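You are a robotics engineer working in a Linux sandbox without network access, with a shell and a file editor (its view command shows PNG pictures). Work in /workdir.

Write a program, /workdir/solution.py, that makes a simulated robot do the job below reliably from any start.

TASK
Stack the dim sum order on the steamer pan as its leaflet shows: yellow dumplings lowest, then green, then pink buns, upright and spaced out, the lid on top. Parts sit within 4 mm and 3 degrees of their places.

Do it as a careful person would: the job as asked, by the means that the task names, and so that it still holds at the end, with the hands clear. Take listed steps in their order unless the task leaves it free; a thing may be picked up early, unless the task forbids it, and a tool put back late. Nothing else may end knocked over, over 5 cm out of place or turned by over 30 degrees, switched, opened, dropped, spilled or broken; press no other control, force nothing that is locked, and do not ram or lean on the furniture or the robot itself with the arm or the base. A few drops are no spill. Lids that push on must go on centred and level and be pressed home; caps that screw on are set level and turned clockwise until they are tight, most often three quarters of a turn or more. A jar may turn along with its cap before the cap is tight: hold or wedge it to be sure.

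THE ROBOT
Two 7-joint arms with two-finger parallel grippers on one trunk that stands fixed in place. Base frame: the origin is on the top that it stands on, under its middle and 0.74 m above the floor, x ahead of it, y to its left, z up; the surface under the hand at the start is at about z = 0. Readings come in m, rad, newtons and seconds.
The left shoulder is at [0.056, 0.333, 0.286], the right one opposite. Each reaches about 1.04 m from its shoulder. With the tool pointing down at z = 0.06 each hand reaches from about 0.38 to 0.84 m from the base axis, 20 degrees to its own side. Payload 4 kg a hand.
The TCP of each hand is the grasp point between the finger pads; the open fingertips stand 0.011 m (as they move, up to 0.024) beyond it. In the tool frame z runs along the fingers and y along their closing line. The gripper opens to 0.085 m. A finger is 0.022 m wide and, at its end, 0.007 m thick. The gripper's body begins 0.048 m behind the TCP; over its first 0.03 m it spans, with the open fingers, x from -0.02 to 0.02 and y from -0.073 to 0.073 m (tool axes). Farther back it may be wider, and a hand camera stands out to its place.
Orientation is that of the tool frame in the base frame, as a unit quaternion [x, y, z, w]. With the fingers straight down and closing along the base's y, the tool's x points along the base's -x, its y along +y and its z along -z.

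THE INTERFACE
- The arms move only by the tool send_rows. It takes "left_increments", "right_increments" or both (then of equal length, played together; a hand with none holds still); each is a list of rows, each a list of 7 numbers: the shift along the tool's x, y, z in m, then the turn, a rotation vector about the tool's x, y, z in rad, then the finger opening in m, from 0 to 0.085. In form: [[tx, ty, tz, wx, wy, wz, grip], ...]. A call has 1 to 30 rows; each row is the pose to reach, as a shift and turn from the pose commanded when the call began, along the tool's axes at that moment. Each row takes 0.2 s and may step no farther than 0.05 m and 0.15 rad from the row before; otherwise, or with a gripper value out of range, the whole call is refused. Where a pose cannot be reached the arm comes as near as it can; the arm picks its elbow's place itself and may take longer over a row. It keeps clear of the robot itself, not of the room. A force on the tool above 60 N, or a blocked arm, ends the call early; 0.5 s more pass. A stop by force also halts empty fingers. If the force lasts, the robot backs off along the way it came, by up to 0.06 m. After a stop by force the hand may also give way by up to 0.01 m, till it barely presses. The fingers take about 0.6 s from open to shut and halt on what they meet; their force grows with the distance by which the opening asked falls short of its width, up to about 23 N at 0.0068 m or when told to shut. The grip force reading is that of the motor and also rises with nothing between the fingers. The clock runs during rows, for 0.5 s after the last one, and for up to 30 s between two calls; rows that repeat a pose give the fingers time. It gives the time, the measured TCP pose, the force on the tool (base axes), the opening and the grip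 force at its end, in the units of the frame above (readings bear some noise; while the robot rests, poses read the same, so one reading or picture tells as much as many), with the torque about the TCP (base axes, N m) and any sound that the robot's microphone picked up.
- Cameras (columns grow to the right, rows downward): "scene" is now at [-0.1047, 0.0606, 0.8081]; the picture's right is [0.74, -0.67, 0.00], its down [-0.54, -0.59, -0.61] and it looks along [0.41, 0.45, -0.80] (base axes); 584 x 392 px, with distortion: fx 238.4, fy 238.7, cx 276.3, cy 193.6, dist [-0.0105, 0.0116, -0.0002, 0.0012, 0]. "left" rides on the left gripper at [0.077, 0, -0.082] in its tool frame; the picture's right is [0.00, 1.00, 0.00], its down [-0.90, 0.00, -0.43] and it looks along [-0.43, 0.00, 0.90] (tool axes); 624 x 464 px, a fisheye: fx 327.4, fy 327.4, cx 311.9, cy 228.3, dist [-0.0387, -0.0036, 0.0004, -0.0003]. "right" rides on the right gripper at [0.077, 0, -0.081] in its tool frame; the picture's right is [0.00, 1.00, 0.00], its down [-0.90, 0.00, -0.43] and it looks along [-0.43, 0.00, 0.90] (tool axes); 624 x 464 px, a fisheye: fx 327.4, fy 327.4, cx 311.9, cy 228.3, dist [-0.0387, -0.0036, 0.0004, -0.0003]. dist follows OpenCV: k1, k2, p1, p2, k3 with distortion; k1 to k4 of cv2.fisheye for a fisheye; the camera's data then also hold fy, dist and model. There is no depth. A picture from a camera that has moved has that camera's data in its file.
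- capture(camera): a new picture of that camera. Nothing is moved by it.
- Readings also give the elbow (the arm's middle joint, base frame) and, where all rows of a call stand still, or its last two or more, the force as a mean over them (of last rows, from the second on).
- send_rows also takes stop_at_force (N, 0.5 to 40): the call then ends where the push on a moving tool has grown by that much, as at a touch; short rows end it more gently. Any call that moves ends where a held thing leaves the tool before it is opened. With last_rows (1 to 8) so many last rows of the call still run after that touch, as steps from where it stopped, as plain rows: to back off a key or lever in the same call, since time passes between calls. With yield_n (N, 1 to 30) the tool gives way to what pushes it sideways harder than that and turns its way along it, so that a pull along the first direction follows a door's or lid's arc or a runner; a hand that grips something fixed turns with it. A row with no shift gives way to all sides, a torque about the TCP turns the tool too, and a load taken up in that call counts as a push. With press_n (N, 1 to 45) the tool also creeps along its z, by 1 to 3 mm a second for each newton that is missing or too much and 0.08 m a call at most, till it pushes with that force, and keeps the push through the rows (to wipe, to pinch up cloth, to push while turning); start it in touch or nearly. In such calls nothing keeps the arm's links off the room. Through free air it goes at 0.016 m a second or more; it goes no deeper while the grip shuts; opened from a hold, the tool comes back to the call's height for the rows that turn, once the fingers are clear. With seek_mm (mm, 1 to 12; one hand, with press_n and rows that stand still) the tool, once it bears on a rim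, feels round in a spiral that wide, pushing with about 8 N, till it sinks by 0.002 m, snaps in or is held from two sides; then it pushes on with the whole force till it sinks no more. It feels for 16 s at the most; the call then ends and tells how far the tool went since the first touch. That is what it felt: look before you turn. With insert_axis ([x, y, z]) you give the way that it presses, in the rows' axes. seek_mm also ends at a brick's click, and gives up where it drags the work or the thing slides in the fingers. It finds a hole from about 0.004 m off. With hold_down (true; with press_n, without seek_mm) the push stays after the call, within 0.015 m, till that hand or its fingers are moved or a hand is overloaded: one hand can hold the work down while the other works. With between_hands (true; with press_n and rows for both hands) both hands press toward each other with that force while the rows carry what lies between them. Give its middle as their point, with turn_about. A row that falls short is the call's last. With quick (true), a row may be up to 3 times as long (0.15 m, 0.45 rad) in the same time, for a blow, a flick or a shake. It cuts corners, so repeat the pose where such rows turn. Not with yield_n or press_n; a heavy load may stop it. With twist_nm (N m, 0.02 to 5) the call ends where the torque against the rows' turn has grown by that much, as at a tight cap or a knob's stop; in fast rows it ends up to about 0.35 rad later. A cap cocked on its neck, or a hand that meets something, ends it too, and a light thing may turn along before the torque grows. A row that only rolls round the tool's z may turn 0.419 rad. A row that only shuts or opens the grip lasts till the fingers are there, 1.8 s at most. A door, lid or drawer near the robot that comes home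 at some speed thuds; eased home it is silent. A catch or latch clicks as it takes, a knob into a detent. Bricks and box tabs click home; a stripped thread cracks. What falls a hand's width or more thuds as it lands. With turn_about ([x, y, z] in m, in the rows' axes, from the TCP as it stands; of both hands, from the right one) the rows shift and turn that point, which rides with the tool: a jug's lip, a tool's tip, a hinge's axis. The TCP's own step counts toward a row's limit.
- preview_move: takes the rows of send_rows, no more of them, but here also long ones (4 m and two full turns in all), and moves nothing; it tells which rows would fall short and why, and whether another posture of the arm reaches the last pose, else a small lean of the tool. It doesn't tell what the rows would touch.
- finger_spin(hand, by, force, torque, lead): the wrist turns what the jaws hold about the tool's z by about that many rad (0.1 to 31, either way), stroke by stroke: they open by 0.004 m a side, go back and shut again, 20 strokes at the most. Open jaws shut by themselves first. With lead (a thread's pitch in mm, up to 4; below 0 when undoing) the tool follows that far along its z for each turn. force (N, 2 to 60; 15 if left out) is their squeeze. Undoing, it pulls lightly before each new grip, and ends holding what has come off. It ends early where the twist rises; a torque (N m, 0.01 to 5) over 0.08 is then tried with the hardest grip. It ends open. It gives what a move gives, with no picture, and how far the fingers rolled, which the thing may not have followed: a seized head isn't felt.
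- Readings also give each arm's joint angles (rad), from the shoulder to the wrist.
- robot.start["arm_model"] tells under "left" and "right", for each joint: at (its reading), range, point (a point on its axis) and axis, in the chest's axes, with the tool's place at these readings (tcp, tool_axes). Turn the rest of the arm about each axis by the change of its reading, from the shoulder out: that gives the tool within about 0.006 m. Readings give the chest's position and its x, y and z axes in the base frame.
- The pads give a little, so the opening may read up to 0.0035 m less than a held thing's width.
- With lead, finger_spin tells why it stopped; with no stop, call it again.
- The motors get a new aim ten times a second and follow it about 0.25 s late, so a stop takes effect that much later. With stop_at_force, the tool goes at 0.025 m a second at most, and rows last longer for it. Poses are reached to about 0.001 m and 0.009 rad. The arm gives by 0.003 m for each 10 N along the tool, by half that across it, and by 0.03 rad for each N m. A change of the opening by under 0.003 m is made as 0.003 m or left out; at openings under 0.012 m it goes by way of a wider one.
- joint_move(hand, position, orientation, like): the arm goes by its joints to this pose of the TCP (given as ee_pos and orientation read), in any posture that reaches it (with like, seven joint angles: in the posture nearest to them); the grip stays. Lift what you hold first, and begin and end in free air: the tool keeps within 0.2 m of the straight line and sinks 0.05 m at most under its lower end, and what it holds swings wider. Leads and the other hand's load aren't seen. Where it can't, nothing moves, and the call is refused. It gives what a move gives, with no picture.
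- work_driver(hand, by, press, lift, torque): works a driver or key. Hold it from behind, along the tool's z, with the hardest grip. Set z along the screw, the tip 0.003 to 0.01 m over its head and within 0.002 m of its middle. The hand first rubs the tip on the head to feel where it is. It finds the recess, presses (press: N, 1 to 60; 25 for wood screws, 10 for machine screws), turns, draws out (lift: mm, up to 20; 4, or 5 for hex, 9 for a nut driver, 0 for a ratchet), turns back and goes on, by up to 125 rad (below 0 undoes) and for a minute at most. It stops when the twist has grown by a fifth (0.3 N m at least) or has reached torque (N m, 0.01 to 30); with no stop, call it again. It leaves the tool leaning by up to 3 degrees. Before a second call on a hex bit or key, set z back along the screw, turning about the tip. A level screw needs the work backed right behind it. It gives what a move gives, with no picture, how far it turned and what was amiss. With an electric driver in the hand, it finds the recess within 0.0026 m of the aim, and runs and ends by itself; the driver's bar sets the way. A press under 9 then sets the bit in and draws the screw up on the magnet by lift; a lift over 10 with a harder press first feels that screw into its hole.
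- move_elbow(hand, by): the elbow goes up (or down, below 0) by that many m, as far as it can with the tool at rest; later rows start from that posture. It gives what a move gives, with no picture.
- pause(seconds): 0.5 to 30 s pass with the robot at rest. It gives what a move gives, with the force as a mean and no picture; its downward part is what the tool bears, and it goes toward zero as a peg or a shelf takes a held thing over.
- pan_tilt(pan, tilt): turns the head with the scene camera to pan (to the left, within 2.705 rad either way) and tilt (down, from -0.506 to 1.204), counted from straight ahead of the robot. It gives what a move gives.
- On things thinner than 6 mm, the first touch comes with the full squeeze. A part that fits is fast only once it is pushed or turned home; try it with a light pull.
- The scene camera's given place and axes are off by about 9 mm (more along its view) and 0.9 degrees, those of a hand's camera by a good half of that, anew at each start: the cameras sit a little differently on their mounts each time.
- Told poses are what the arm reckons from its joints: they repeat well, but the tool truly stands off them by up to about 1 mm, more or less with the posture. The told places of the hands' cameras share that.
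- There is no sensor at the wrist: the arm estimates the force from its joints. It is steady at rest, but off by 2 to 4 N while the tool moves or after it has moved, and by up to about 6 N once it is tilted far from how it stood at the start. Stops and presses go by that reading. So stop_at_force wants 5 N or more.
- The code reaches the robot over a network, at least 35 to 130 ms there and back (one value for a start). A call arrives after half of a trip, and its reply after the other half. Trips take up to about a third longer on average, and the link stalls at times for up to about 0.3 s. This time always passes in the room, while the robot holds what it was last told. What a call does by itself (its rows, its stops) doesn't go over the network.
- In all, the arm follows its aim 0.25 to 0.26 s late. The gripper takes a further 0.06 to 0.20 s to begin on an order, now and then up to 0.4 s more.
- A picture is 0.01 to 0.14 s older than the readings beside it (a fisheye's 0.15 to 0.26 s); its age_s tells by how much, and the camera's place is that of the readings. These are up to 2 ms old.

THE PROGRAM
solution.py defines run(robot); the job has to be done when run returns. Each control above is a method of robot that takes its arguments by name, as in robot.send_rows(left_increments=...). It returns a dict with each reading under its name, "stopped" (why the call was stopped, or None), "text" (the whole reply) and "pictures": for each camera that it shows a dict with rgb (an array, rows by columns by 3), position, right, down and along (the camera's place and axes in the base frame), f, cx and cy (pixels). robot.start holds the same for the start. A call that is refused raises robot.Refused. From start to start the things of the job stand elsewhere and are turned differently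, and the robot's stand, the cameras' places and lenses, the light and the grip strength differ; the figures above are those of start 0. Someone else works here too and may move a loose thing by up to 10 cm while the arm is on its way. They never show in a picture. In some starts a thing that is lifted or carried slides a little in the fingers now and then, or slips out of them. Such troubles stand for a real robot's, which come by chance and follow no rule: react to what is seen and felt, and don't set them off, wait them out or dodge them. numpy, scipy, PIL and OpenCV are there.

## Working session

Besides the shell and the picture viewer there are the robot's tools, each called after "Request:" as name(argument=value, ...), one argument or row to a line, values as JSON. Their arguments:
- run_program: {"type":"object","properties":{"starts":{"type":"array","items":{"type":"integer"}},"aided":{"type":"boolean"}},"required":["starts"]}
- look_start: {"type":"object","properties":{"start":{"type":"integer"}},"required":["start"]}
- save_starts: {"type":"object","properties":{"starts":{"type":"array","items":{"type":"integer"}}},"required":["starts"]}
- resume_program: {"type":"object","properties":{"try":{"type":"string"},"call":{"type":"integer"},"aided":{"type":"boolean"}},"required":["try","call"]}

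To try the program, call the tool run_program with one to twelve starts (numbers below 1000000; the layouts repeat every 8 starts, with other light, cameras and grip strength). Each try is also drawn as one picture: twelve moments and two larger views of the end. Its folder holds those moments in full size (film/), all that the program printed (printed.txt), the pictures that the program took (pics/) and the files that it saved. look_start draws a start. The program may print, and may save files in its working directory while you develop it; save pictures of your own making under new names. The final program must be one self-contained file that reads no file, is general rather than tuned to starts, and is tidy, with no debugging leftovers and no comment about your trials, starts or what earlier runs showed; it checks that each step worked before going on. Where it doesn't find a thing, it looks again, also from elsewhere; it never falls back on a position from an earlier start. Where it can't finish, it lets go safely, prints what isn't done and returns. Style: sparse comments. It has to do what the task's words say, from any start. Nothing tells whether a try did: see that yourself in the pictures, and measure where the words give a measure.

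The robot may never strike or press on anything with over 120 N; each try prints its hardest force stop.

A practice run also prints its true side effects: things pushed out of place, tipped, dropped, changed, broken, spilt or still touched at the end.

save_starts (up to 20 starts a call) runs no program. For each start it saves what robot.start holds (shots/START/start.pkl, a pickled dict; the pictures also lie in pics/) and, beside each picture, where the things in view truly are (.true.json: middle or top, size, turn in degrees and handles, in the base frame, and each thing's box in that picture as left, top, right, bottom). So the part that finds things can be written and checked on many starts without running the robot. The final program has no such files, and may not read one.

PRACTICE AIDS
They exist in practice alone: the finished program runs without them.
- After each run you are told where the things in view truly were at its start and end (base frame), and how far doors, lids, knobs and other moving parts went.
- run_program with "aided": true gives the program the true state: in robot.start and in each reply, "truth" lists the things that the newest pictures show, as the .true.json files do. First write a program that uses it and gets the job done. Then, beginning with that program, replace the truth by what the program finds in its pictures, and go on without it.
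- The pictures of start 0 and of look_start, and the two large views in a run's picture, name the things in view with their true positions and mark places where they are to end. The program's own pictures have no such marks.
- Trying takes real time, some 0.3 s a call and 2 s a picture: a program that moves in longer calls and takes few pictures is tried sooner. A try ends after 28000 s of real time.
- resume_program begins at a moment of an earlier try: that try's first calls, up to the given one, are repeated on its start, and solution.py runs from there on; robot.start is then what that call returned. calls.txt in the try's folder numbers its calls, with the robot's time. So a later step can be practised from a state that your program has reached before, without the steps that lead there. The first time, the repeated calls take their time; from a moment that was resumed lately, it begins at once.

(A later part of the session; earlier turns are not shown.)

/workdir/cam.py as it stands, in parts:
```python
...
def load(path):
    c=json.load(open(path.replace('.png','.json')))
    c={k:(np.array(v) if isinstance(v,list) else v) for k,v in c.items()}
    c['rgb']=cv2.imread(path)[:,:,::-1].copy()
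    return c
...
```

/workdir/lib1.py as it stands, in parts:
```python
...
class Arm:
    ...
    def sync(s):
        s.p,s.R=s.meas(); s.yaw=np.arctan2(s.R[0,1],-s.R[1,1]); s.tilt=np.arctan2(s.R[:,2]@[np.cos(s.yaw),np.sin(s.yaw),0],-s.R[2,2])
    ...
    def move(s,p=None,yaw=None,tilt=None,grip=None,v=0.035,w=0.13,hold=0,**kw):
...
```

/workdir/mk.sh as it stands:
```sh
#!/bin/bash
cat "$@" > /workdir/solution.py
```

```bash
cd /workdir; cat $(ls -d runs/*start10 | tail -1)/printed.txt | cut -c1-200
```

```text
pork dumpling [0.619 0.747 0.03 ]
   jump2.5 S!30.9/0.0 0.2 0.1 0.6 lift 0.5 [([0, 0, 0], 0, 0), ([0, 0, 12], 0, 0), ([0, 0, 0], -1, 0)]
   steps2.5 36.7/0.1 34.0/0.0 30.4/0.7 0.2 0.4 0.7 lift 0.0 [([0, 0, 0], 0, 0), ([0, -1, 12], 0, 0), ([0, -1, 0], 0, 0)]
   steps4 35.3/0.0 31.9/0.0 28.8/1.5 1.9 1.3 0.8 lift 0.8 [([0, 0, 0], -1, 0), ([0, 0, 12], -1, 0), ([1, 0, 0], -3, 0)]
   jump4 S!29.2/0.0 0.3 1.1 0.3 lift 0.6 [([0, -1, 0], -1, 0), ([0, 0, 13], -1, 0), ([0, -1, 0], -2, 0)]
   steps6 36.3/0.0 33.6/0.1 30.4/0.4 26.9/1.3 1.5 2.2 1.1 lift 1.1 [([0, -1, 0], 1, 0), ([0, -1, 12], 1, 0), ([0, -1, 0], 1, 0)]
pork dumpling [0.482 0.701 0.03 ]
   jump2.5 30.0/0.6 1.6 1.8 1.6 lift 1.1 [([0, 0, 0], 0, 0), ([1, 0, 12], 0, 0), ([1, 0, 0], 0, 0)]
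   steps2.5 36.7/0.0 33.6/0.1 30.4/1.9 1.4 1.6 1.5 lift 1.3 [([0, 0, 0], 0, 0), ([-1, -1, 12], 0, 0), ([-1, -1, 0], 0, 0)]
   steps4 35.7/0.0 31.9/0.1 S!29.6/0.2 0.9 1.2 0.6 lift 0.5 [([0, 0, 0], 0, 0), ([0, 0, 12], 0, 0), ([0, 0, 0], 0, 0)]
   jump4 29.2/1.2 0.8 1.4 0.5 lift 0.5 [([1, 0, 0], 0, 0), ([0, 0, 12], 0, 0), ([1, 0, 0], 0, 0)]
   steps6 35.9/0.1 32.8/0.1 30.4/0.5 S!27.5/0.1 0.5 0.7 0.5 lift 0.5 [([-1, -1, 0], 0, 0), ([0, 0, 13], 0, 0), ([0, 0, 0], 0, 0)]
chive dumpling [0.604 0.675 0.032]
   jump2.5 S!36.7/0.3 0.2 0.1 0.4 lift 0.1 [([0, -1, 0], 1, 0), ([0, 0, 13], 1, 0), ([0, -1, 0], 1, 0)]
   steps2.5 42.8/0.1 39.7/0.1 S!39.3/0.0 0.3 0.5 0.8 lift 0.1 [([1, 0, 0], 1, 0), ([1, 0, 12], 1, 0), ([1, 0, 0], 1, 0)]
stopped stopped in row 3 (left hand): the held thing left the tool; the commanded pose is now the measured one
   steps4 41.6/0.1 38.4/0.0 34.4/2.4 1.9 2.0 1.8 lift 1.2 [([0, 0, 0], 0, 0), ([0, 0, 11], 0, 0), ([0, 0, 0], 1, 0)]
   jump4 35.3/1.7 1.7 1.3 1.3 lift 0.9 [([0, 0, 0], 0, 0), ([0, 0, 12], 0, 0), ([0, 0, 0], 0, 0)]
   steps6 42.8/0.1 38.9/0.1 36.3/1.1 S!35.7/0.1 1.8 1.9 1.0 lift 1.3 [([0, 0, 0], 0, 0), ([0, 0, 12], 0, 0), ([0, 0, 0], 0, 0)]
chive dumpling [0.498 0.773 0.032]
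   jump2.5 36.7/0.4 0.5 0.1 0.5 lift 1.0 [([0, -1, 0], -1, 0), ([0, -1, 12], -1, 0), ([1, 0, 0], -2, 0)]
   steps2.5 42.8/0.0 39.7/0.1 S!36.7/0.6 0.3 0.9 0.5 lift 0.2 [([0, 0, 0], 1, 0), ([0, 0, 12], 1, 0), ([-1, -1, 0], 1, 0)]
   steps4 41.2/0.1 38.4/0.1 35.3/1.9 1.9 1.4 1.4 lift 0.8 [([0, 0, 0], 0, 0), ([0, 0, 11], 0, 0), ([0, 0, 0], -1, 0)]
   jump4 35.3/0.9 1.1 1.7 1.2 lift 1.1 [([0, 0, 0], 0, 0), ([0, 0, 11], 0, 0), ([0, 0, 0], 0, 0)]
   steps6 42.0/0.0 39.3/0.1 36.3/0.7 S!34.0/3.1 0.8 1.3 1.2 lift 1.3 [([0, 0, 0], 0, 0), ([0, 0, 11], 0, 0), ([0, 0, 0], -2, 0)]
peach bun [0.664 0.662 0.034]
   jump2.5 40.7/0.9 0.8 0.5 0.3 lift 0.8 [([1, -1, 0], 0, 0), ([1, -1, 11], 0, 0), ([1, -1, 0], 0, 0)]
   steps2.5 46.4/0.0 43.7/0.1 S!40.7/0.4 0.8 0.9 0.5 lift 1.0 [([0, 0, 0], 0, 0), ([0, 0, 12], 0, 0), ([1, 0, 0], -1, 0)]
   steps4 45.6/0.1 42.4/0.0 38.0/2.7 2.8 2.5 2.4 lift 1.9 [([1, -1, 0], 0, 0), ([0, -1, 11], 0, 0), ([0, -1, 0], 0, 0)]
   jump4 S!41.2/0.2 0.0 1.8 1.3 lift 1.9 [([0, -1, 0], -1, 0), ([1, 0, 12], -1, 0), ([0, -1, 0], -2, 0)]
   steps6 46.4/0.1 43.7/0.0 39.9/1.3 S!39.3/4.0 2.2 2.0 2.2 lift 1.8 [([0, -1, 0], 0, 0), ([0, -1, 11], 0, 0), ([0, -1, 0], 0, 0)]
peach bun [0.543 0.688 0.034]
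   jump2.5 S!42.0/0.1 5.9 0.4 0.1 lift 0.0 [([0, -1, 0], 0, 0), ([0, 0, 13], 1, 0), ([0, -1, 0], 1, 0)]
   steps2.5 46.0/0.1 43.3/0.1 40.7/0.6 0.8 0.6 0.3 lift 0.6 [([0, 0, 0], 0, 0), ([0, 0, 12], 0, 0), ([0, 0, 0], 0, 0)]
   steps4 45.1/0.0 42.4/0.1 39.3/0.7 1.0 1.4 1.0 lift 1.1 [([0, 0, 0], 0, 0), ([0, -1, 11], 0, 0), ([0, 0, 0], 0, 0)]
   jump4 39.7/1.2 0.8 1.0 1.0 lift 0.9 [([0, 0, 0], 0, 0), ([1, 0, 11], 0, 0), ([0, -1, 0], 0, 0)]
   steps6 46.0/0.1 43.3/0.0 40.3/0.2 S!38.9/2.9 2.3 2.0 2.0 lift 2.3 [([0, -1, 0], 1, 0), ([1, 0, 11], 1, 0), ([0, 0, 0], 1, 0)]
peach bun [0.558 0.76  0.034]
   jump2.5 40.7/0.2 0.7 0.8 0.0 lift 0.3 [([1, 0, 0], -1, 0), ([1, 0, 11], -1, 0), ([1, 0, 0], -1, 0)]
   steps2.5 46.4/0.0 43.7/0.0 S!40.7/0.1 0.1 0.3 0.3 lift 0.4 [([0, 0, 0], 0, 0), ([0, 0, 12], 0, 0), ([0, 0, 0], 0, 0)]
   steps4 44.7/0.0 42.0/0.2 38.9/1.6 1.6 1.1 1.7 lift 1.6 [([0, 0, 0], 0, 0), ([0, 0, 11], 0, 0), ([1, 0, 0], 0, 0)]
   jump4 38.9/1.4 1.2 1.1 0.7 lift 0.6 [([0, -1, 0], -1, 0), ([-1, -1, 11], -1, 0), ([-1, -1, 0], -1, 0)]
   steps6 46.4/0.2 43.7/0.1 40.7/0.6 S!39.7/0.8 2.1 2.0 2.2 lift 1.8 [([1, 0, 0], 0, 0), ([1, 0, 12], 0, 0), ([1, 0, 0], -1, 0)]
```

```bash
cd /workdir; cat > e7.py <<'E'
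def run(robot):
    L=Arm(robot,'left'); hs=int(abs(L.p[0])*1e4)%3; rng=np.random.default_rng(1)
    L.move([L.p[0],L.p[1],0.35]); L.move([0.50,0.66,0.22],yaw=0.5,hold=1); r=robot.capture(camera='left')
    SH=np.array([.056,.333])
    food=[t for t in r['truth'] if ('dumpling' in t['name'] or 'bun' in t['name'])]
    def cur(t,p):
        ts=[u for u in L.last['truth'] if u['name']==t['name']]
        return min(ts,key=lambda u:np.linalg.norm(np.array(u['centre'][:2])-p[:2]))
    def rows(rs):
        L.last=robot.send_rows(left_increments=[[float(x) for x in r] for r in rs]); L.grip=rs[-1][6]
        if L.last['stopped']: L.sync()
        return '!' if L.last['stopped'] else ''
    for i,t in enumerate(food):
        D=t['size'][0]; p=np.array(t['centre']); d=[1.0,1.6,2.2][(i+hs)%3]*1e-3
        if np.linalg.norm(p[:2]-SH)>0.70: continue
        L.move([p[0],p[1],0.09],yaw=.3,grip=D+.009,hold=1); robot.capture(camera='left'); out=[]
        for k in range(7):
            L.move([p[0],p[1],0.043],yaw=rng.uniform(0,.7),v=.02,grip=D+.008)
            u=cur(t,p)
            s=rows([[0,0,0,0,0,0,D-d]]*2); s+=f"{(D-L['opening'])*1e3:.1f}/{L['grip_force']}"
            s+=rows([[0,0,-.015,0,0,0,D-d],[0,0,-.04,0,0,0,D-d],[.035,0,-.04,0,0,0,D-d],[.035,.035,-.04,0,0,0,D-d],[0,0,-.04,0,0,0,D-d]])
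            L.sync(); u2=cur(t,p); e=(np.array(u2['centre'])-u['centre']-(L.p-[p[0],p[1],.043]))*1e3
            if abs(e).max()>1.6 or u2['tilt']>1: s+=f'<{np.round(e).astype(int).tolist()},{u2["tilt"]}>'
            L.move([p[0],p[1],0.0432],tilt=0,v=.015); u3=cur(t,p); out.append(s)
            if np.linalg.norm(np.array(u3['centre'])-p)>0.004 or u3['tilt']>5: out.append('LOST'); break
            L.move(grip=D+.008); p=np.array(u3['centre'])
        print(i,t['name'][:5],d*1e3,' '.join(out))
        L.move([p[0],p[1],0.09],grip=D+.008)
    L.move(grip=0,hold=3); print('strength',L['grip_force'])
E
./mk.sh lib1.py e7.py
```

```text
(no output)
```

Request:
run_program(
  starts=[10,18,26,34,8,22],
  aided=true,
)

```text
start 10: the program ran to its end; ended at 241 s after 186 calls; force stops 0; side effects: dimsum pork3 broken; dimsum pork4 broken; dimsum leaflet is still touched; picture: runs/010_start10/film.png
truly, at the start (base frame, m): dim sum basket middle [0.581, 0.152, 0.04], turned 78.0 degrees; pork dumpling middle [0.725, 0.649, 0.03], turned 78.0 degrees; pork dumpling middle [0.68, 0.734, 0.03], turned 128.0 degrees; pork dumpling middle [0.619, 0.747, 0.03], turned 178.0 degrees; pork dumpling middle [0.482, 0.701, 0.03], turned -132.0 degrees; dim sum basket middle [0.409, 0.179, 0.04], turned 78.0 degrees; chive dumpling middle [0.74, 0.721, 0.032], turned 78.0 degrees; chive dumpling middle [0.604, 0.675, 0.032], turned 128.0 degrees; chive dumpling middle [0.498, 0.773, 0.032], turned 178.0 degrees; dim sum basket middle [0.445, 0.35, 0.04], turned 78.0 degrees; peach bun middle [0.664, 0.662, 0.034], turned 78.0 degrees; peach bun middle [0.543, 0.688, 0.034], turned 128.0 degrees; peach bun middle [0.558, 0.76, 0.034], turned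 178.0 degrees; dim sum lid middle [0.485, 0.551, 0.042], turned 78.0 degrees; folded staff t-shirt middle [0.388, -0.334, 0.029], turned 79.0 degrees; folded staff t-shirt middle [0.395, -0.329, 0.01], turned 77.0 degrees
truly, at the end (base frame, m): dim sum basket middle [0.602, 0.149, 0.04], turned 80.0 degrees; pork dumpling middle [0.732, 0.65, 0.03], turned 80.0 degrees; pork dumpling middle [0.684, 0.734, 0.03], turned 130.0 degrees; pork dumpling middle [0.608, 0.735, 0.026], turned -177.0 degrees; pork dumpling middle [0.564, 0.731, 0.026], turned -17.0 degrees; dim sum basket middle [0.43, 0.17, 0.04], turned 80.0 degrees; chive dumpling middle [0.745, 0.723, 0.032], turned 80.0 degrees; chive dumpling middle [0.613, 0.669, 0.032], turned 128.0 degrees; chive dumpling middle [0.503, 0.766, 0.032], turned -175.0 degrees; dim sum basket middle [0.461, 0.343, 0.04], turned 80.0 degrees; peach bun middle [0.669, 0.664, 0.034], turned 77.0 degrees; peach bun middle [0.543, 0.685, 0.034], turned 130.0 degrees; peach bun middle [0.576, 0.768, 0.034], turned 180.0 degrees; dim sum lid middle [0.495, 0.545, 0.042], turned 80.0 degrees; dim sum tray middle [0.616, 0.708, 0.018], turned 80.0 degrees; folded staff t-shirt middle [0.388, -0.334, 0.029], turned 79.0 degrees
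2 pork  1.0 1.1/0.1 1.1/0.1<[-25, -20, -42],0> 1.1/0.2<[2, -1, -38],0> 1.1/0.2<[-40, -3, -40],0> LOST
3 pork  1.6 1.7/0.1 1.5/0.4 1.5/0.7<[66, 29, -40],180> LOST
5 chive 1.0 0.6/0.1<[0, 1, -41],0> 0.6/0.1<[1, -1, -39],0> 0.6/0.6 0.6/0.1<[0, -1, -41],0> 0.6/0.0<[0, 0, -40],0> 0.6/0.0<[-1, 1, -41],0> 0.1/0.3
6 chive 1.6 !1.4/0.1<[2, 0, 0],0> !1.0/0.1 1.8/0.4<[0, 2, -2],0> 1.4/0.9 1.4/0.2 1.4/0.1 1.0/0.5
stopped stopped in row 3 (left hand): the arm was blocked (upper arm on something outside); the commanded pose is now the measured one
7 peach 2.2 1.8/0.4 !1.8/0.4 1.8/0.1 1.8/0.1<[0, 2, -43],0> LOST
8 peach 1.0 1.0/0.2<[-3, 3, -41],0> 1.0/0.0<[2, -3, -40],0> 0.6/0.0<[-1, -1, -4],0> 0.6/0.2<[-2, -1, -3],0> 0.2/0.5<[-1, -2, -5],0> 1.4/0.0<[1, -1, -40],0> 1.0/0.5<[-1, 0, -4],1>
9 peach 1.6 -0.3/2.7<[3, 1, -43],0> LOST
strength 18.6

start 18: the program ran to its end; ended at 341 s after 249 calls; force stops 0; side effects: none; picture: runs/010_start18/film.png
truly, at the start (base frame, m): dim sum basket middle [0.581, 0.152, 0.04], turned 78.0 degrees; pork dumpling middle [0.725, 0.649, 0.03], turned 78.0 degrees; pork dumpling middle [0.68, 0.734, 0.03], turned 128.0 degrees; pork dumpling middle [0.619, 0.747, 0.03], turned 178.0 degrees; pork dumpling middle [0.482, 0.701, 0.03], turned -132.0 degrees; dim sum basket middle [0.409, 0.179, 0.04], turned 78.0 degrees; chive dumpling middle [0.604, 0.675, 0.032], turned 128.0 degrees; chive dumpling middle [0.498, 0.773, 0.032], turned 178.0 degrees; dim sum basket middle [0.445, 0.35, 0.04], turned 78.0 degrees; peach bun middle [0.664, 0.662, 0.034], turned 78.0 degrees; peach bun middle [0.543, 0.688, 0.034], turned 128.0 degrees; peach bun middle [0.558, 0.76, 0.034], turned 178.0 degrees; dim sum lid middle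 [0.485, 0.551, 0.042], turned 78.0 degrees; folded staff t-shirt middle [0.388, -0.334, 0.029], turned 79.0 degrees; folded staff t-shirt middle [0.395, -0.329, 0.01], turned 77.0 degrees; dim sum leaflet middle [0.256, 0.579, 0.133], turned 84.0 degrees
truly, at the end (base frame, m): dim sum basket middle [0.581, 0.152, 0.04], turned 78.0 degrees; pork dumpling middle [0.725, 0.649, 0.03], turned 78.0 degrees; pork dumpling middle [0.68, 0.734, 0.03], turned 128.0 degrees; pork dumpling middle [0.595, 0.782, 0.031], turned -114.0 degrees; pork dumpling middle [0.481, 0.705, 0.03], turned -126.0 degrees; dim sum basket middle [0.409, 0.179, 0.04], turned 78.0 degrees; chive dumpling middle [0.74, 0.721, 0.032], turned 78.0 degrees; chive dumpling middle [0.603, 0.682, 0.032], turned 126.0 degrees; chive dumpling middle [0.498, 0.778, 0.032], turned -177.0 degrees; dim sum basket middle [0.445, 0.35, 0.04], turned 78.0 degrees; peach bun middle [0.663, 0.668, 0.034], turned 77.0 degrees; peach bun middle [0.541, 0.694, 0.034], turned 131.0 degrees; peach bun middle [0.556, 0.769, 0.034], turned 178.0 degrees; dim sum lid middle [0.485, 0.551, 0.042], turned 78.0 degrees; dim sum tray middle [0.611, 0.711, 0.018], turned 78.0 degrees; folded staff t-shirt middle [0.388, -0.334, 0.029], turned 79.0 degrees
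2 pork  1.6 1.1/1.1 1.8/0.7 1.8/0.3<[-22, 33, -36],92> LOST
3 pork  2.2 1.8/1.0 1.8/0.4 3.7/1.3 1.8/0.4 1.8/0.2 1.4/0.4 !2.3/0.0<[-1, 0, -41],0>
5 chive 1.6 1.1/0.5 1.1/0.1<[-1, 1, -38],0> 1.1/0.5<[1, 1, -2],0> 1.1/0.9 1.8/0.1 1.8/0.1<[1, -1, -40],0> 1.8/0.7
6 chive 2.2 4.7/2.1<[0, 0, -2],0> !1.1/0.0<[-1, 1, -40],0> 2.3/0.0<[1, 1, -40],0> 1.8/0.0<[0, 0, -40],0> 1.8/0.6 1.8/0.5 1.8/0.1<[1, -1, -39],0>
7 peach 1.0 0.6/0.1<[1, 0, -42],0> 0.6/0.4 0.6/0.1 0.6/0.1<[1, 1, -40],0> 0.6/0.1<[-1, 1, -40],0> 0.6/0.0<[-1, -1, -40],0> 0.6/0.4
8 peach 1.6 1.5/0.6 1.5/0.1<[0, 0, -40],0> 1.5/0.4 1.5/0.1<[-1, 1, -41],0> 1.0/0.0 1.0/0.5 1.0/0.1<[1, 0, -40],0>
9 peach 2.2 1.7/1.1 2.2/0.2<[1, 0, -40],0> 1.7/0.4 1.7/0.0<[-2, 3, -42],0> 1.7/0.7 !2.2/1.0 2.2/0.0<[-1, 0, -39],0>
strength 36.1

start 26: the program ran to its end; ended at 350 s after 249 calls; force stops 0; side effects: none; picture: runs/010_start26/film.png
truly, at the start (base frame, m): dim sum basket middle [0.581, 0.152, 0.04], turned 78.0 degrees; pork dumpling middle [0.725, 0.649, 0.03], turned 78.0 degrees; pork dumpling middle [0.68, 0.734, 0.03], turned 128.0 degrees; pork dumpling middle [0.619, 0.747, 0.03], turned 178.0 degrees; pork dumpling middle [0.482, 0.701, 0.03], turned -132.0 degrees; dim sum basket middle [0.409, 0.179, 0.04], turned 78.0 degrees; chive dumpling middle [0.74, 0.721, 0.032], turned 78.0 degrees; chive dumpling middle [0.604, 0.675, 0.032], turned 128.0 degrees; chive dumpling middle [0.498, 0.773, 0.032], turned 178.0 degrees; dim sum basket middle [0.445, 0.35, 0.04], turned 78.0 degrees; peach bun middle [0.664, 0.662, 0.034], turned 78.0 degrees; peach bun middle [0.543, 0.688, 0.034], turned 128.0 degrees; peach bun middle [0.558, 0.76, 0.034], turned 178.0 degrees; dim sum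 lid middle [0.485, 0.551, 0.042], turned 78.0 degrees; folded staff t-shirt middle [0.388, -0.334, 0.029], turned 79.0 degrees; folded staff t-shirt middle [0.395, -0.329, 0.01], turned 77.0 degrees
truly, at the end (base frame, m): dim sum basket middle [0.581, 0.152, 0.04], turned 78.0 degrees; pork dumpling middle [0.725, 0.649, 0.03], turned 78.0 degrees; pork dumpling middle [0.68, 0.734, 0.03], turned 128.0 degrees; pork dumpling middle [0.615, 0.741, 0.03], turned -172.0 degrees; pork dumpling middle [0.482, 0.7, 0.03], turned -129.0 degrees; dim sum basket middle [0.409, 0.179, 0.04], turned 78.0 degrees; chive dumpling middle [0.74, 0.721, 0.032], turned 78.0 degrees; chive dumpling middle [0.601, 0.676, 0.032], turned 125.0 degrees; chive dumpling middle [0.499, 0.781, 0.032], turned -178.0 degrees; dim sum basket middle [0.445, 0.35, 0.04], turned 78.0 degrees; peach bun middle [0.665, 0.662, 0.034], turned 75.0 degrees; peach bun middle [0.542, 0.688, 0.034], turned 132.0 degrees; peach bun middle [0.562, 0.759, 0.034], turned 176.0 degrees; dim sum lid middle [0.485, 0.551, 0.042], turned 78.0 degrees; dim sum tray middle [0.611, 0.711, 0.018], turned 78.0 degrees; folded staff t-shirt middle [0.388, -0.334, 0.029], turned 79.0 degrees
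stopped stopped in row 3 (left hand): the held thing left the tool; the commanded pose is now the measured one
2 pork  2.2 1.8/0.7 1.8/0.6 1.8/0.5<[2, -1, 3],0> LOST
3 pork  1.0 0.6/1.0 0.6/0.0<[-1, 1, -39],0> 0.6/0.1<[1, 0, -40],0> 0.6/0.2 0.6/0.1<[-1, 1, -40],0> 0.6/0.1<[0, 0, -38],0> 0.2/0.3
stopped stopped in row 3 (left hand): the held thing left the tool; the commanded pose is now the measured one
5 chive 2.2 2.3/0.7 1.9/1.3 1.9/0.5 3.5/1.8 3.5/1.4 1.9/0.1<[0, 2, -39],0> !1.2/0.1<[0, 1, -41],0>
6 chive 1.0 0.8/0.2 0.8/0.1 0.8/1.1 0.8/0.0<[-2, 1, -40],0> 0.4/0.5 0.4/0.4 1.6/0.0<[-2, 0, -40],0>
7 peach 1.6 1.3/0.2<[1, 0, -41],0> 0.9/0.1 0.9/0.2<[0, -1, -2],0> 0.9/0.4 0.9/0.0<[-1, 1, -42],0> 0.9/0.0<[-1, 0, -39],0> 0.9/0.2
8 peach 2.2 3.2/2.4 1.7/0.1 1.7/0.7 1.7/0.0<[1, 0, -40],0> 1.3/0.6 3.2/1.0 1.3/0.4
9 peach 1.0 0.5/0.4 0.5/0.1<[0, 0, -40],0> 0.5/0.1<[1, -1, -40],0> 0.5/0.1<[1, 0, -40],0> 0.5/0.1<[-2, 1, -41],0> 0.5/0.6 0.5/0.0<[1, -1, -41],0>
strength 33.2

start 34: the program ran to its end; ended at 319 s after 228 calls; force stops 0; side effects: none; picture: runs/010_start34/film.png
truly, at the start (base frame, m): dim sum basket middle [0.581, 0.152, 0.04], turned 78.0 degrees; pork dumpling middle [0.725, 0.649, 0.03], turned 78.0 degrees; pork dumpling middle [0.68, 0.734, 0.03], turned 128.0 degrees; pork dumpling middle [0.619, 0.747, 0.03], turned 178.0 degrees; pork dumpling middle [0.482, 0.701, 0.03], turned -132.0 degrees; dim sum basket middle [0.409, 0.179, 0.04], turned 78.0 degrees; chive dumpling middle [0.74, 0.721, 0.032], turned 78.0 degrees; chive dumpling middle [0.604, 0.675, 0.032], turned 128.0 degrees; chive dumpling middle [0.498, 0.773, 0.032], turned 178.0 degrees; dim sum basket middle [0.445, 0.35, 0.04], turned 78.0 degrees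; peach bun middle [0.664, 0.662, 0.034], turned 78.0 degrees; peach bun middle [0.543, 0.688, 0.034], turned 128.0 degrees; peach bun middle [0.558, 0.76, 0.034], turned 178.0 degrees; dim sum lid middle [0.485, 0.551, 0.042], turned 78.0 degrees; folded staff t-shirt middle [0.388, -0.334, 0.029], turned 79.0 degrees; folded staff t-shirt middle [0.395, -0.329, 0.01], turned 77.0 degrees
truly, at the end (base frame, m): dim sum basket middle [0.59, 0.151, 0.04], turned 79.0 degrees; pork dumpling middle [0.728, 0.649, 0.03], turned 79.0 degrees; pork dumpling middle [0.682, 0.734, 0.03], turned 129.0 degrees; pork dumpling middle [0.614, 0.739, 0.03], turned -177.0 degrees; pork dumpling middle [0.487, 0.696, 0.03], turned -128.0 degrees; dim sum basket middle [0.417, 0.175, 0.04], turned 79.0 degrees; chive dumpling middle [0.743, 0.722, 0.032], turned 79.0 degrees; chive dumpling middle [0.611, 0.668, 0.032], turned 130.0 degrees; chive dumpling middle [0.501, 0.767, 0.032], turned -176.0 degrees; dim sum basket middle [0.452, 0.347, 0.04], turned 79.0 degrees; peach bun middle [0.666, 0.667, 0.034], turned 75.0 degrees; peach bun middle [0.557, 0.691, 0.033], turned 133.0 degrees; peach bun middle [0.561, 0.76, 0.034], turned -178.0 degrees; dim sum lid middle [0.49, 0.548, 0.042], turned 79.0 degrees; dim sum tray middle [0.614, 0.71, 0.018], turned 79.0 degrees; folded staff t-shirt middle [0.388, -0.334, 0.029], turned 79.0 degrees
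2 pork  1.0 1.1/0.4<[0, -2, -1],0> 1.1/0.1<[-32, -12, -41],0> LOST
3 pork  1.6 1.7/0.6 1.4/0.4<[1, -2, 1],0> 1.4/0.1<[0, -4, -39],0> 1.4/0.7 2.6/0.9 1.7/0.7 1.4/0.9
5 chive 1.0 0.1/0.1 0.7/0.0<[-1, 0, -41],0> 1.3/0.0<[-1, 1, -41],0> 1.3/0.3 1.0/0.6 0.7/0.6 1.0/0.2<[-1, 0, -39],0>
6 chive 1.6 1.9/0.5 1.3/0.7 1.3/0.6<[2, -2, -2],0> 1.0/0.5 1.0/0.2 1.0/0.9 1.3/0.8
7 peach 2.2 1.5/0.2<[2, -1, -38],0> 2.1/0.5 1.8/1.5<[-1, 0, -3],0> 1.8/0.7<[0, 1, -4],0> 1.8/0.3<[0, 1, -4],0> 1.8/0.1<[0, -1, -40],0> 1.8/0.3<[0, -1, -4],0>
8 peach 1.0 1.0/0.0<[1, 2, -38],0> 0.7/1.2<[0, -2, 0],0> 0.7/0.0<[0, 0, -41],0> 0.7/0.6<[3, 17, -40],0> LOST
9 peach 1.6 1.5/0.3<[1, 2, 0],0> 1.8/0.0<[2, -1, -40],0> 1.8/0.1<[1, -2, -40],0> 1.5/0.6<[2, -1, -1],0> 1.5/0.7 1.5/0.2<[1, 0, -39],0> 1.0/0.8<[2, 0, -1],0>
strength 24.3

start 8: the program ran to its end; ended at 278 s after 207 calls; force stops 0; side effects: none; picture: runs/010_start8/film.png
truly, at the start (base frame, m): dim sum basket middle [0.548, 0.223, 0.04], turned 82.0 degrees; pork dumpling middle [0.657, 0.729, 0.03], turned 82.0 degrees; pork dumpling middle [0.606, 0.811, 0.03], turned 132.0 degrees; pork dumpling middle [0.544, 0.82, 0.03], turned -178.0 degrees; pork dumpling middle [0.411, 0.764, 0.03], turned -128.0 degrees; dim sum basket middle [0.375, 0.238, 0.04], turned 82.0 degrees; chive dumpling middle [0.667, 0.803, 0.032], turned 82.0 degrees; chive dumpling middle [0.534, 0.747, 0.032], turned 132.0 degrees; chive dumpling middle [0.421, 0.837, 0.032], turned -178.0 degrees; dim sum basket middle [0.399, 0.411, 0.04], turned 82.0 degrees; peach bun middle [0.595, 0.738, 0.034], turned 82.0 degrees; peach bun middle [0.472, 0.755, 0.034], turned 132.0 degrees; peach bun middle [0.483, 0.828, 0.034], turned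 -178.0 degrees; dim sum lid middle [0.424, 0.614, 0.042], turned 82.0 degrees; staff t-shirt middle [0.261, 0.004, 0.044], its own corners (two of the hem, then the upper outer ends) [[0.356, -0.001, 0.004], [0.248, -0.014, 0.002], [0.359, 0.121, 0.012], [0.322, -0.065, 0.001]], the middle of its top edge [0.156, 0.051, 0.005], 12% lying open; dim sum leaflet middle [0.221, 0.59, 0.133], turned 82.0 degrees
truly, at the end (base frame, m): dim sum basket middle [0.548, 0.223, 0.04], turned 82.0 degrees; pork dumpling middle [0.657, 0.729, 0.03], turned 82.0 degrees; pork dumpling middle [0.606, 0.811, 0.03], turned 132.0 degrees; pork dumpling middle [0.514, 0.803, 0.03], turned -175.0 degrees; pork dumpling middle [0.402, 0.763, 0.03], turned -129.0 degrees; dim sum basket middle [0.375, 0.238, 0.04], turned 82.0 degrees; chive dumpling middle [0.667, 0.803, 0.032], turned 82.0 degrees; chive dumpling middle [0.533, 0.751, 0.032], turned 127.0 degrees; chive dumpling middle [0.433, 0.753, 0.032], turned -174.0 degrees; dim sum basket middle [0.399, 0.411, 0.04], turned 82.0 degrees; peach bun middle [0.594, 0.746, 0.034], turned 81.0 degrees; peach bun middle [0.472, 0.761, 0.034], turned 137.0 degrees; peach bun middle [0.503, 0.84, 0.032], turned -137.0 degrees; dim sum lid middle [0.424, 0.614, 0.042], turned 82.0 degrees; dim sum tray middle [0.539, 0.783, 0.018], turned 82.0 degrees; staff t-shirt middle [0.261, 0.004, 0.044], its own corners (two of the hem, then the upper outer ends) [[0.356, -0.001, 0.004], [0.248, -0.014, 0.002], [0.359, 0.121, 0.012], [0.322, -0.065, 0.001]], the middle of its top edge [0.156, 0.051, 0.005], 12% lying open
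2 pork  1.6 1.5/0.1<[0, -1, -40],0> LOST
3 pork  2.2 1.7/0.8 1.7/0.4 3.0/2.0 1.7/0.3 1.5/0.5 2.6/1.5 1.5/0.8
5 chive 1.6 1.8/0.0<[-1, -1, -38],0> 1.4/0.8<[0, 0, -2],0> 1.0/0.5 1.0/0.0<[0, 1, -41],0> 1.0/0.0 1.4/0.7 1.4/0.7<[1, 0, -2],0>
6 chive 2.2 1.8/1.3 1.8/1.3<[-1, 0, -2],0> !1.4/1.0<[2, 0, 0],0> 2.3/0.5<[1, 2, -1],0> 1.8/0.6 !-7.0/0.0 1.8/0.1<[21, -74, -40],151> LOST
7 peach 1.0 0.6/0.1<[1, 1, -2],0> 1.0/0.1<[0, 1, -41],0> 1.0/0.0<[0, -1, -40],0> 0.6/0.3 0.6/0.1 0.6/0.1<[0, 2, -40],0> 0.6/0.2<[0, 2, -40],0>
8 peach 1.6 1.4/0.4<[-1, 2, 0],1> 1.0/0.9 1.0/0.7 1.0/0.1<[0, 0, -40],0> 1.0/0.2<[-1, 1, -41],0> 1.0/0.0<[0, 0, -39],0> 1.0/0.3<[1, 0, -1],2>
9 peach 2.2 1.8/0.3<[11, 19, -41],102> LOST
strength 19.5

start 22: the program ran to its end; ended at 319 s after 239 calls; force stops 0; side effects: none; picture: runs/010_start22/film.png
truly, at the start (base frame, m): dim sum basket middle [0.6, 0.128, 0.04], turned 81.0 degrees; pork dumpling middle [0.717, 0.632, 0.03], turned 81.0 degrees; pork dumpling middle [0.668, 0.715, 0.03], turned 131.0 degrees; pork dumpling middle [0.606, 0.725, 0.03], turned -179.0 degrees; pork dumpling middle [0.472, 0.671, 0.03], turned -129.0 degrees; dim sum basket middle [0.426, 0.146, 0.04], turned 81.0 degrees; chive dumpling middle [0.729, 0.705, 0.032], turned 81.0 degrees; chive dumpling middle [0.595, 0.652, 0.032], turned 131.0 degrees; chive dumpling middle [0.484, 0.744, 0.032], turned -179.0 degrees; dim sum basket middle [0.454, 0.319, 0.04], turned 81.0 degrees; peach bun middle [0.656, 0.642, 0.034], turned 81.0 degrees; peach bun middle [0.533, 0.661, 0.034], turned 131.0 degrees; peach bun middle [0.545, 0.734, 0.034], turned -179.0 degrees; dim sum lid middle [0.483, 0.522, 0.042], turned 81.0 degrees; folded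 staff t-shirt middle [0.433, -0.367, 0.029], turned 82.0 degrees; folded staff t-shirt middle [0.439, -0.362, 0.01], turned 80.0 degrees
truly, at the end (base frame, m): dim sum basket middle [0.6, 0.128, 0.04], turned 81.0 degrees; pork dumpling middle [0.717, 0.632, 0.03], turned 81.0 degrees; pork dumpling middle [0.67, 0.716, 0.03], turned 133.0 degrees; pork dumpling middle [0.603, 0.73, 0.03], turned -177.0 degrees; pork dumpling middle [0.47, 0.674, 0.03], turned -126.0 degrees; dim sum basket middle [0.426, 0.146, 0.04], turned 81.0 degrees; chive dumpling middle [0.729, 0.705, 0.032], turned 81.0 degrees; chive dumpling middle [0.629, 0.712, 0.031], turned 120.0 degrees; chive dumpling middle [0.485, 0.745, 0.032], turned -170.0 degrees; dim sum basket middle [0.454, 0.319, 0.04], turned 81.0 degrees; peach bun middle [0.658, 0.648, 0.034], turned 79.0 degrees; peach bun middle [0.537, 0.66, 0.034], turned 133.0 degrees; peach bun middle [0.545, 0.741, 0.034], turned 180.0 degrees; dim sum lid middle [0.483, 0.522, 0.042], turned 81.0 degrees; dim sum tray middle [0.6, 0.688, 0.018], turned 81.0 degrees; folded staff t-shirt middle [0.433, -0.367, 0.029], turned 82.0 degrees
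2 pork  2.2 !1.8/0.0<[-1, 1, -39],0> 1.8/0.1<[0, -1, -41],0> 1.8/0.1<[0, 1, -40],0> 1.8/0.0<[0, 0, -39],0> 1.8/0.0<[0, -1, -41],0> 1.8/0.0<[-2, 1, -40],0> 1.8/0.0<[-1, 1, -40],0>
3 pork  1.0 0.9/0.1<[1, 1, -41],0> 0.6/0.1<[0, 0, -40],0> 0.6/1.0 0.6/0.4 0.6/0.1<[0, 1, -40],0> 0.6/0.1<[-2, 0, -40],0> 0.3/0.0
stopped stopped in row 2 (left hand): the held thing left the tool; the commanded pose is now the measured one
5 chive 2.2 2.1/0.7 LOST
6 chive 1.0 0.9/0.6 0.9/0.1<[0, 0, -40],0> 0.9/1.0 0.9/0.0<[0, -1, -40],0> 0.9/0.0<[0, 0, -40],0> 0.6/1.0 0.6/0.0<[-1, 1, -41],0>
7 peach 1.6 1.3/0.1 1.3/0.5 1.3/0.1 1.0/0.1 1.0/0.2 1.3/0.0<[1, -1, -42],0> 1.3/0.0<[-2, 3, -39],0>
stopped stopped in row 3 (left hand): the held thing left the tool; the commanded pose is now the measured one
8 peach 2.2 1.9/1.0 1.9/0.6 3.1/1.1<[1, 1, -1],2> 2.2/0.3 2.2/0.7 2.2/0.1<[0, 1, -5],1> 1.9/0.7
9 peach 1.0 1.0/0.2<[-2, 1, -42],0> 1.0/0.3 0.7/0.1<[1, 0, -2],0> 1.0/0.1<[0, 1, -39],0> 0.7/0.0<[1, 1, -2],0> 0.7/0.0<[-1, 1, -41],0> 0.7/0.5
strength 30.7
```

```bash
cd /workdir; python3 - <<'E'
import pickle,cv2,numpy as np,glob
for n in [0,1,3,4,5,6,7,8,9,10,11,12,18,22,26,33,34]:
    s=pickle.load(open(f'shots/{n}/start.pkl','rb'))
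    print(n,s['left_joint angles'],s['left_elbow'],s['right_joint angles'],s['right_elbow'])
fs=sorted(glob.glob('runs/010_start10/film/*.png')); print(fs)
ims=[cv2.imread(fs[i]) for i in [0,2,5,7,9,11]]
cv2.imwrite('v/b.png',np.vstack([np.hstack(ims[i:i+3]) for i in range(0,len(ims),3)]))
E
```

```text
0 [-0.991, 0.084, 0.298, 1.599, -0.024, 1.463, -1.85] [0.0749, 0.364, 0.7052] [0.908, 0.494, 0.016, 1.368, -0.009, 1.279, 2.25] [0.1871, -0.176, 0.656]
1 [-0.778, 0.634, -1.784, 1.63, 0.62, 1.648, 2.143] [0.2249, 0.5109, 0.6289] [-0.756, 0.738, -1.342, 1.587, 0.728, 1.405, 2.485] [0.2559, -0.5289, 0.601]
3 [0.124, 0.316, 0.712, 1.543, -0.208, 1.36, -2.534] [0.194, 0.32, 0.685] [0.869, 0.422, 0.002, 1.157, -0.002, 1.56, 2.274] [0.175, -0.202, 0.67]
4 [-0.284, 0.464, 0.449, 1.433, -0.202, 1.292, -2.395] [0.2421, 0.3891, 0.661] [0.874, 0.489, -0.003, 1.447, 0.003, 1.204, 2.264] [0.1908, -0.182, 0.6571]
5 [0.019, 0.147, 0.545, 1.613, -0.077, 1.403, -2.609] [0.125, 0.3349, 0.7019] [0.915, 0.517, 0.016, 1.4, -0.009, 1.223, 2.243] [0.1909, -0.1689, 0.6519]
6 [-0.108, 0.169, 0.538, 1.51, -0.087, 1.485, -2.496] [0.1331, 0.344, 0.6999] [-0.668, 0.578, -1.051, 1.59, 0.518, 1.278, 2.677] [0.2307, -0.4759, 0.641]
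7 [-0.478, 0.297, -1.075, 1.578, 0.264, 1.422, 2.524] [0.1611, 0.3921, 0.6899] [-0.775, 0.885, -1.55, 1.587, 0.887, 1.543, 2.344] [0.2821, -0.5632, 0.557]
8 [0.005, 0.232, 0.634, 1.506, -0.138, 1.449, -2.512] [0.1602, 0.3361, 0.6939] [0.836, 0.384, 0.009, 1.349, -0.002, 1.407, 2.32] [0.17, -0.217, 0.6761]
9 [-0.201, 0.243, -0.686, 1.672, 0.161, 1.283, 2.625] [0.1539, 0.3561, 0.6949] [0.632, 0.421, 0.969, 1.522, -0.351, 1.384, -2.78] [0.2079, -0.2321, 0.6681]
10 [-0.419, 0.346, 0.407, 1.349, -0.14, 1.473, -2.328] [0.1901, 0.394, 0.6809] [-0.593, 0.513, -0.892, 1.593, 0.417, 1.236, 2.768] [0.2239, -0.4498, 0.6551]
11 [0.094, 0.197, 0.525, 1.492, -0.101, 1.477, -2.709] [0.1462, 0.3282, 0.6981] [0.817, 0.654, 0.017, 0.979, -0.01, 1.51, 2.339] [0.239, -0.1471, 0.6198]
12 [-0.983, 0.429, 0.419, 1.422, -0.176, 1.326, -1.731] [0.1541, 0.4809, 0.6669] [0.827, 0.358, 0.019, 1.237, -0.007, 1.545, 2.334] [0.164, -0.225, 0.6799]
18 [0.087, 0.162, 0.63, 1.67, -0.098, 1.34, -2.581] [0.1319, 0.33, 0.7002] [0.532, 0.433, 0.798, 1.635, -0.326, 1.213, -2.806] [0.219, -0.2442, 0.666]
22 [-0.026, 0.494, 0.744, 1.354, -0.33, 1.419, -2.382] [0.2629, 0.3419, 0.654] [0.524, 0.429, 0.782, 1.635, -0.319, 1.21, -2.813] [0.2191, -0.247, 0.6659]
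26 [0.691, 0.138, 1.103, 1.632, -0.124, 1.449, -2.719] [0.1151, 0.296, 0.702] [0.628, 0.48, 0.967, 1.637, -0.41, 1.244, -2.721] [0.2261, -0.2201, 0.657]
33 [-0.25, 0.536, -0.867, 1.449, 0.412, 1.344, 2.503] [0.262, 0.3891, 0.6499] [0.618, 0.438, 0.941, 1.578, -0.363, 1.312, -2.768] [0.2139, -0.231, 0.665]
34 [-0.325, 0.3, 0.417, 1.368, -0.12, 1.497, -2.41] [0.179, 0.376, 0.6868] [2.316, -1.011, 1.398, 1.641, 0.995, 1.679, 2.243] [0.307, -0.5819, 0.515]
['runs/010_start10/film/00_0s.png', 'runs/010_start10/film/01_21s.png', 'runs/010_start10/film/02_39s.png', 'runs/010_start10/film/03_56s.png', 'runs/010_start10/film/04_72s.png', 'runs/010_start10/film/05_89s.png', 'runs/010_start10/film/06_108s.png', 'runs/010_start10/film/07_127s.png', 'runs/010_start10/film/08_151s.png', 'runs/010_start10/film/09_178s.png', 'runs/010_start10/film/10_210s.png', 'runs/010_start10/film/11_241s.png']
```

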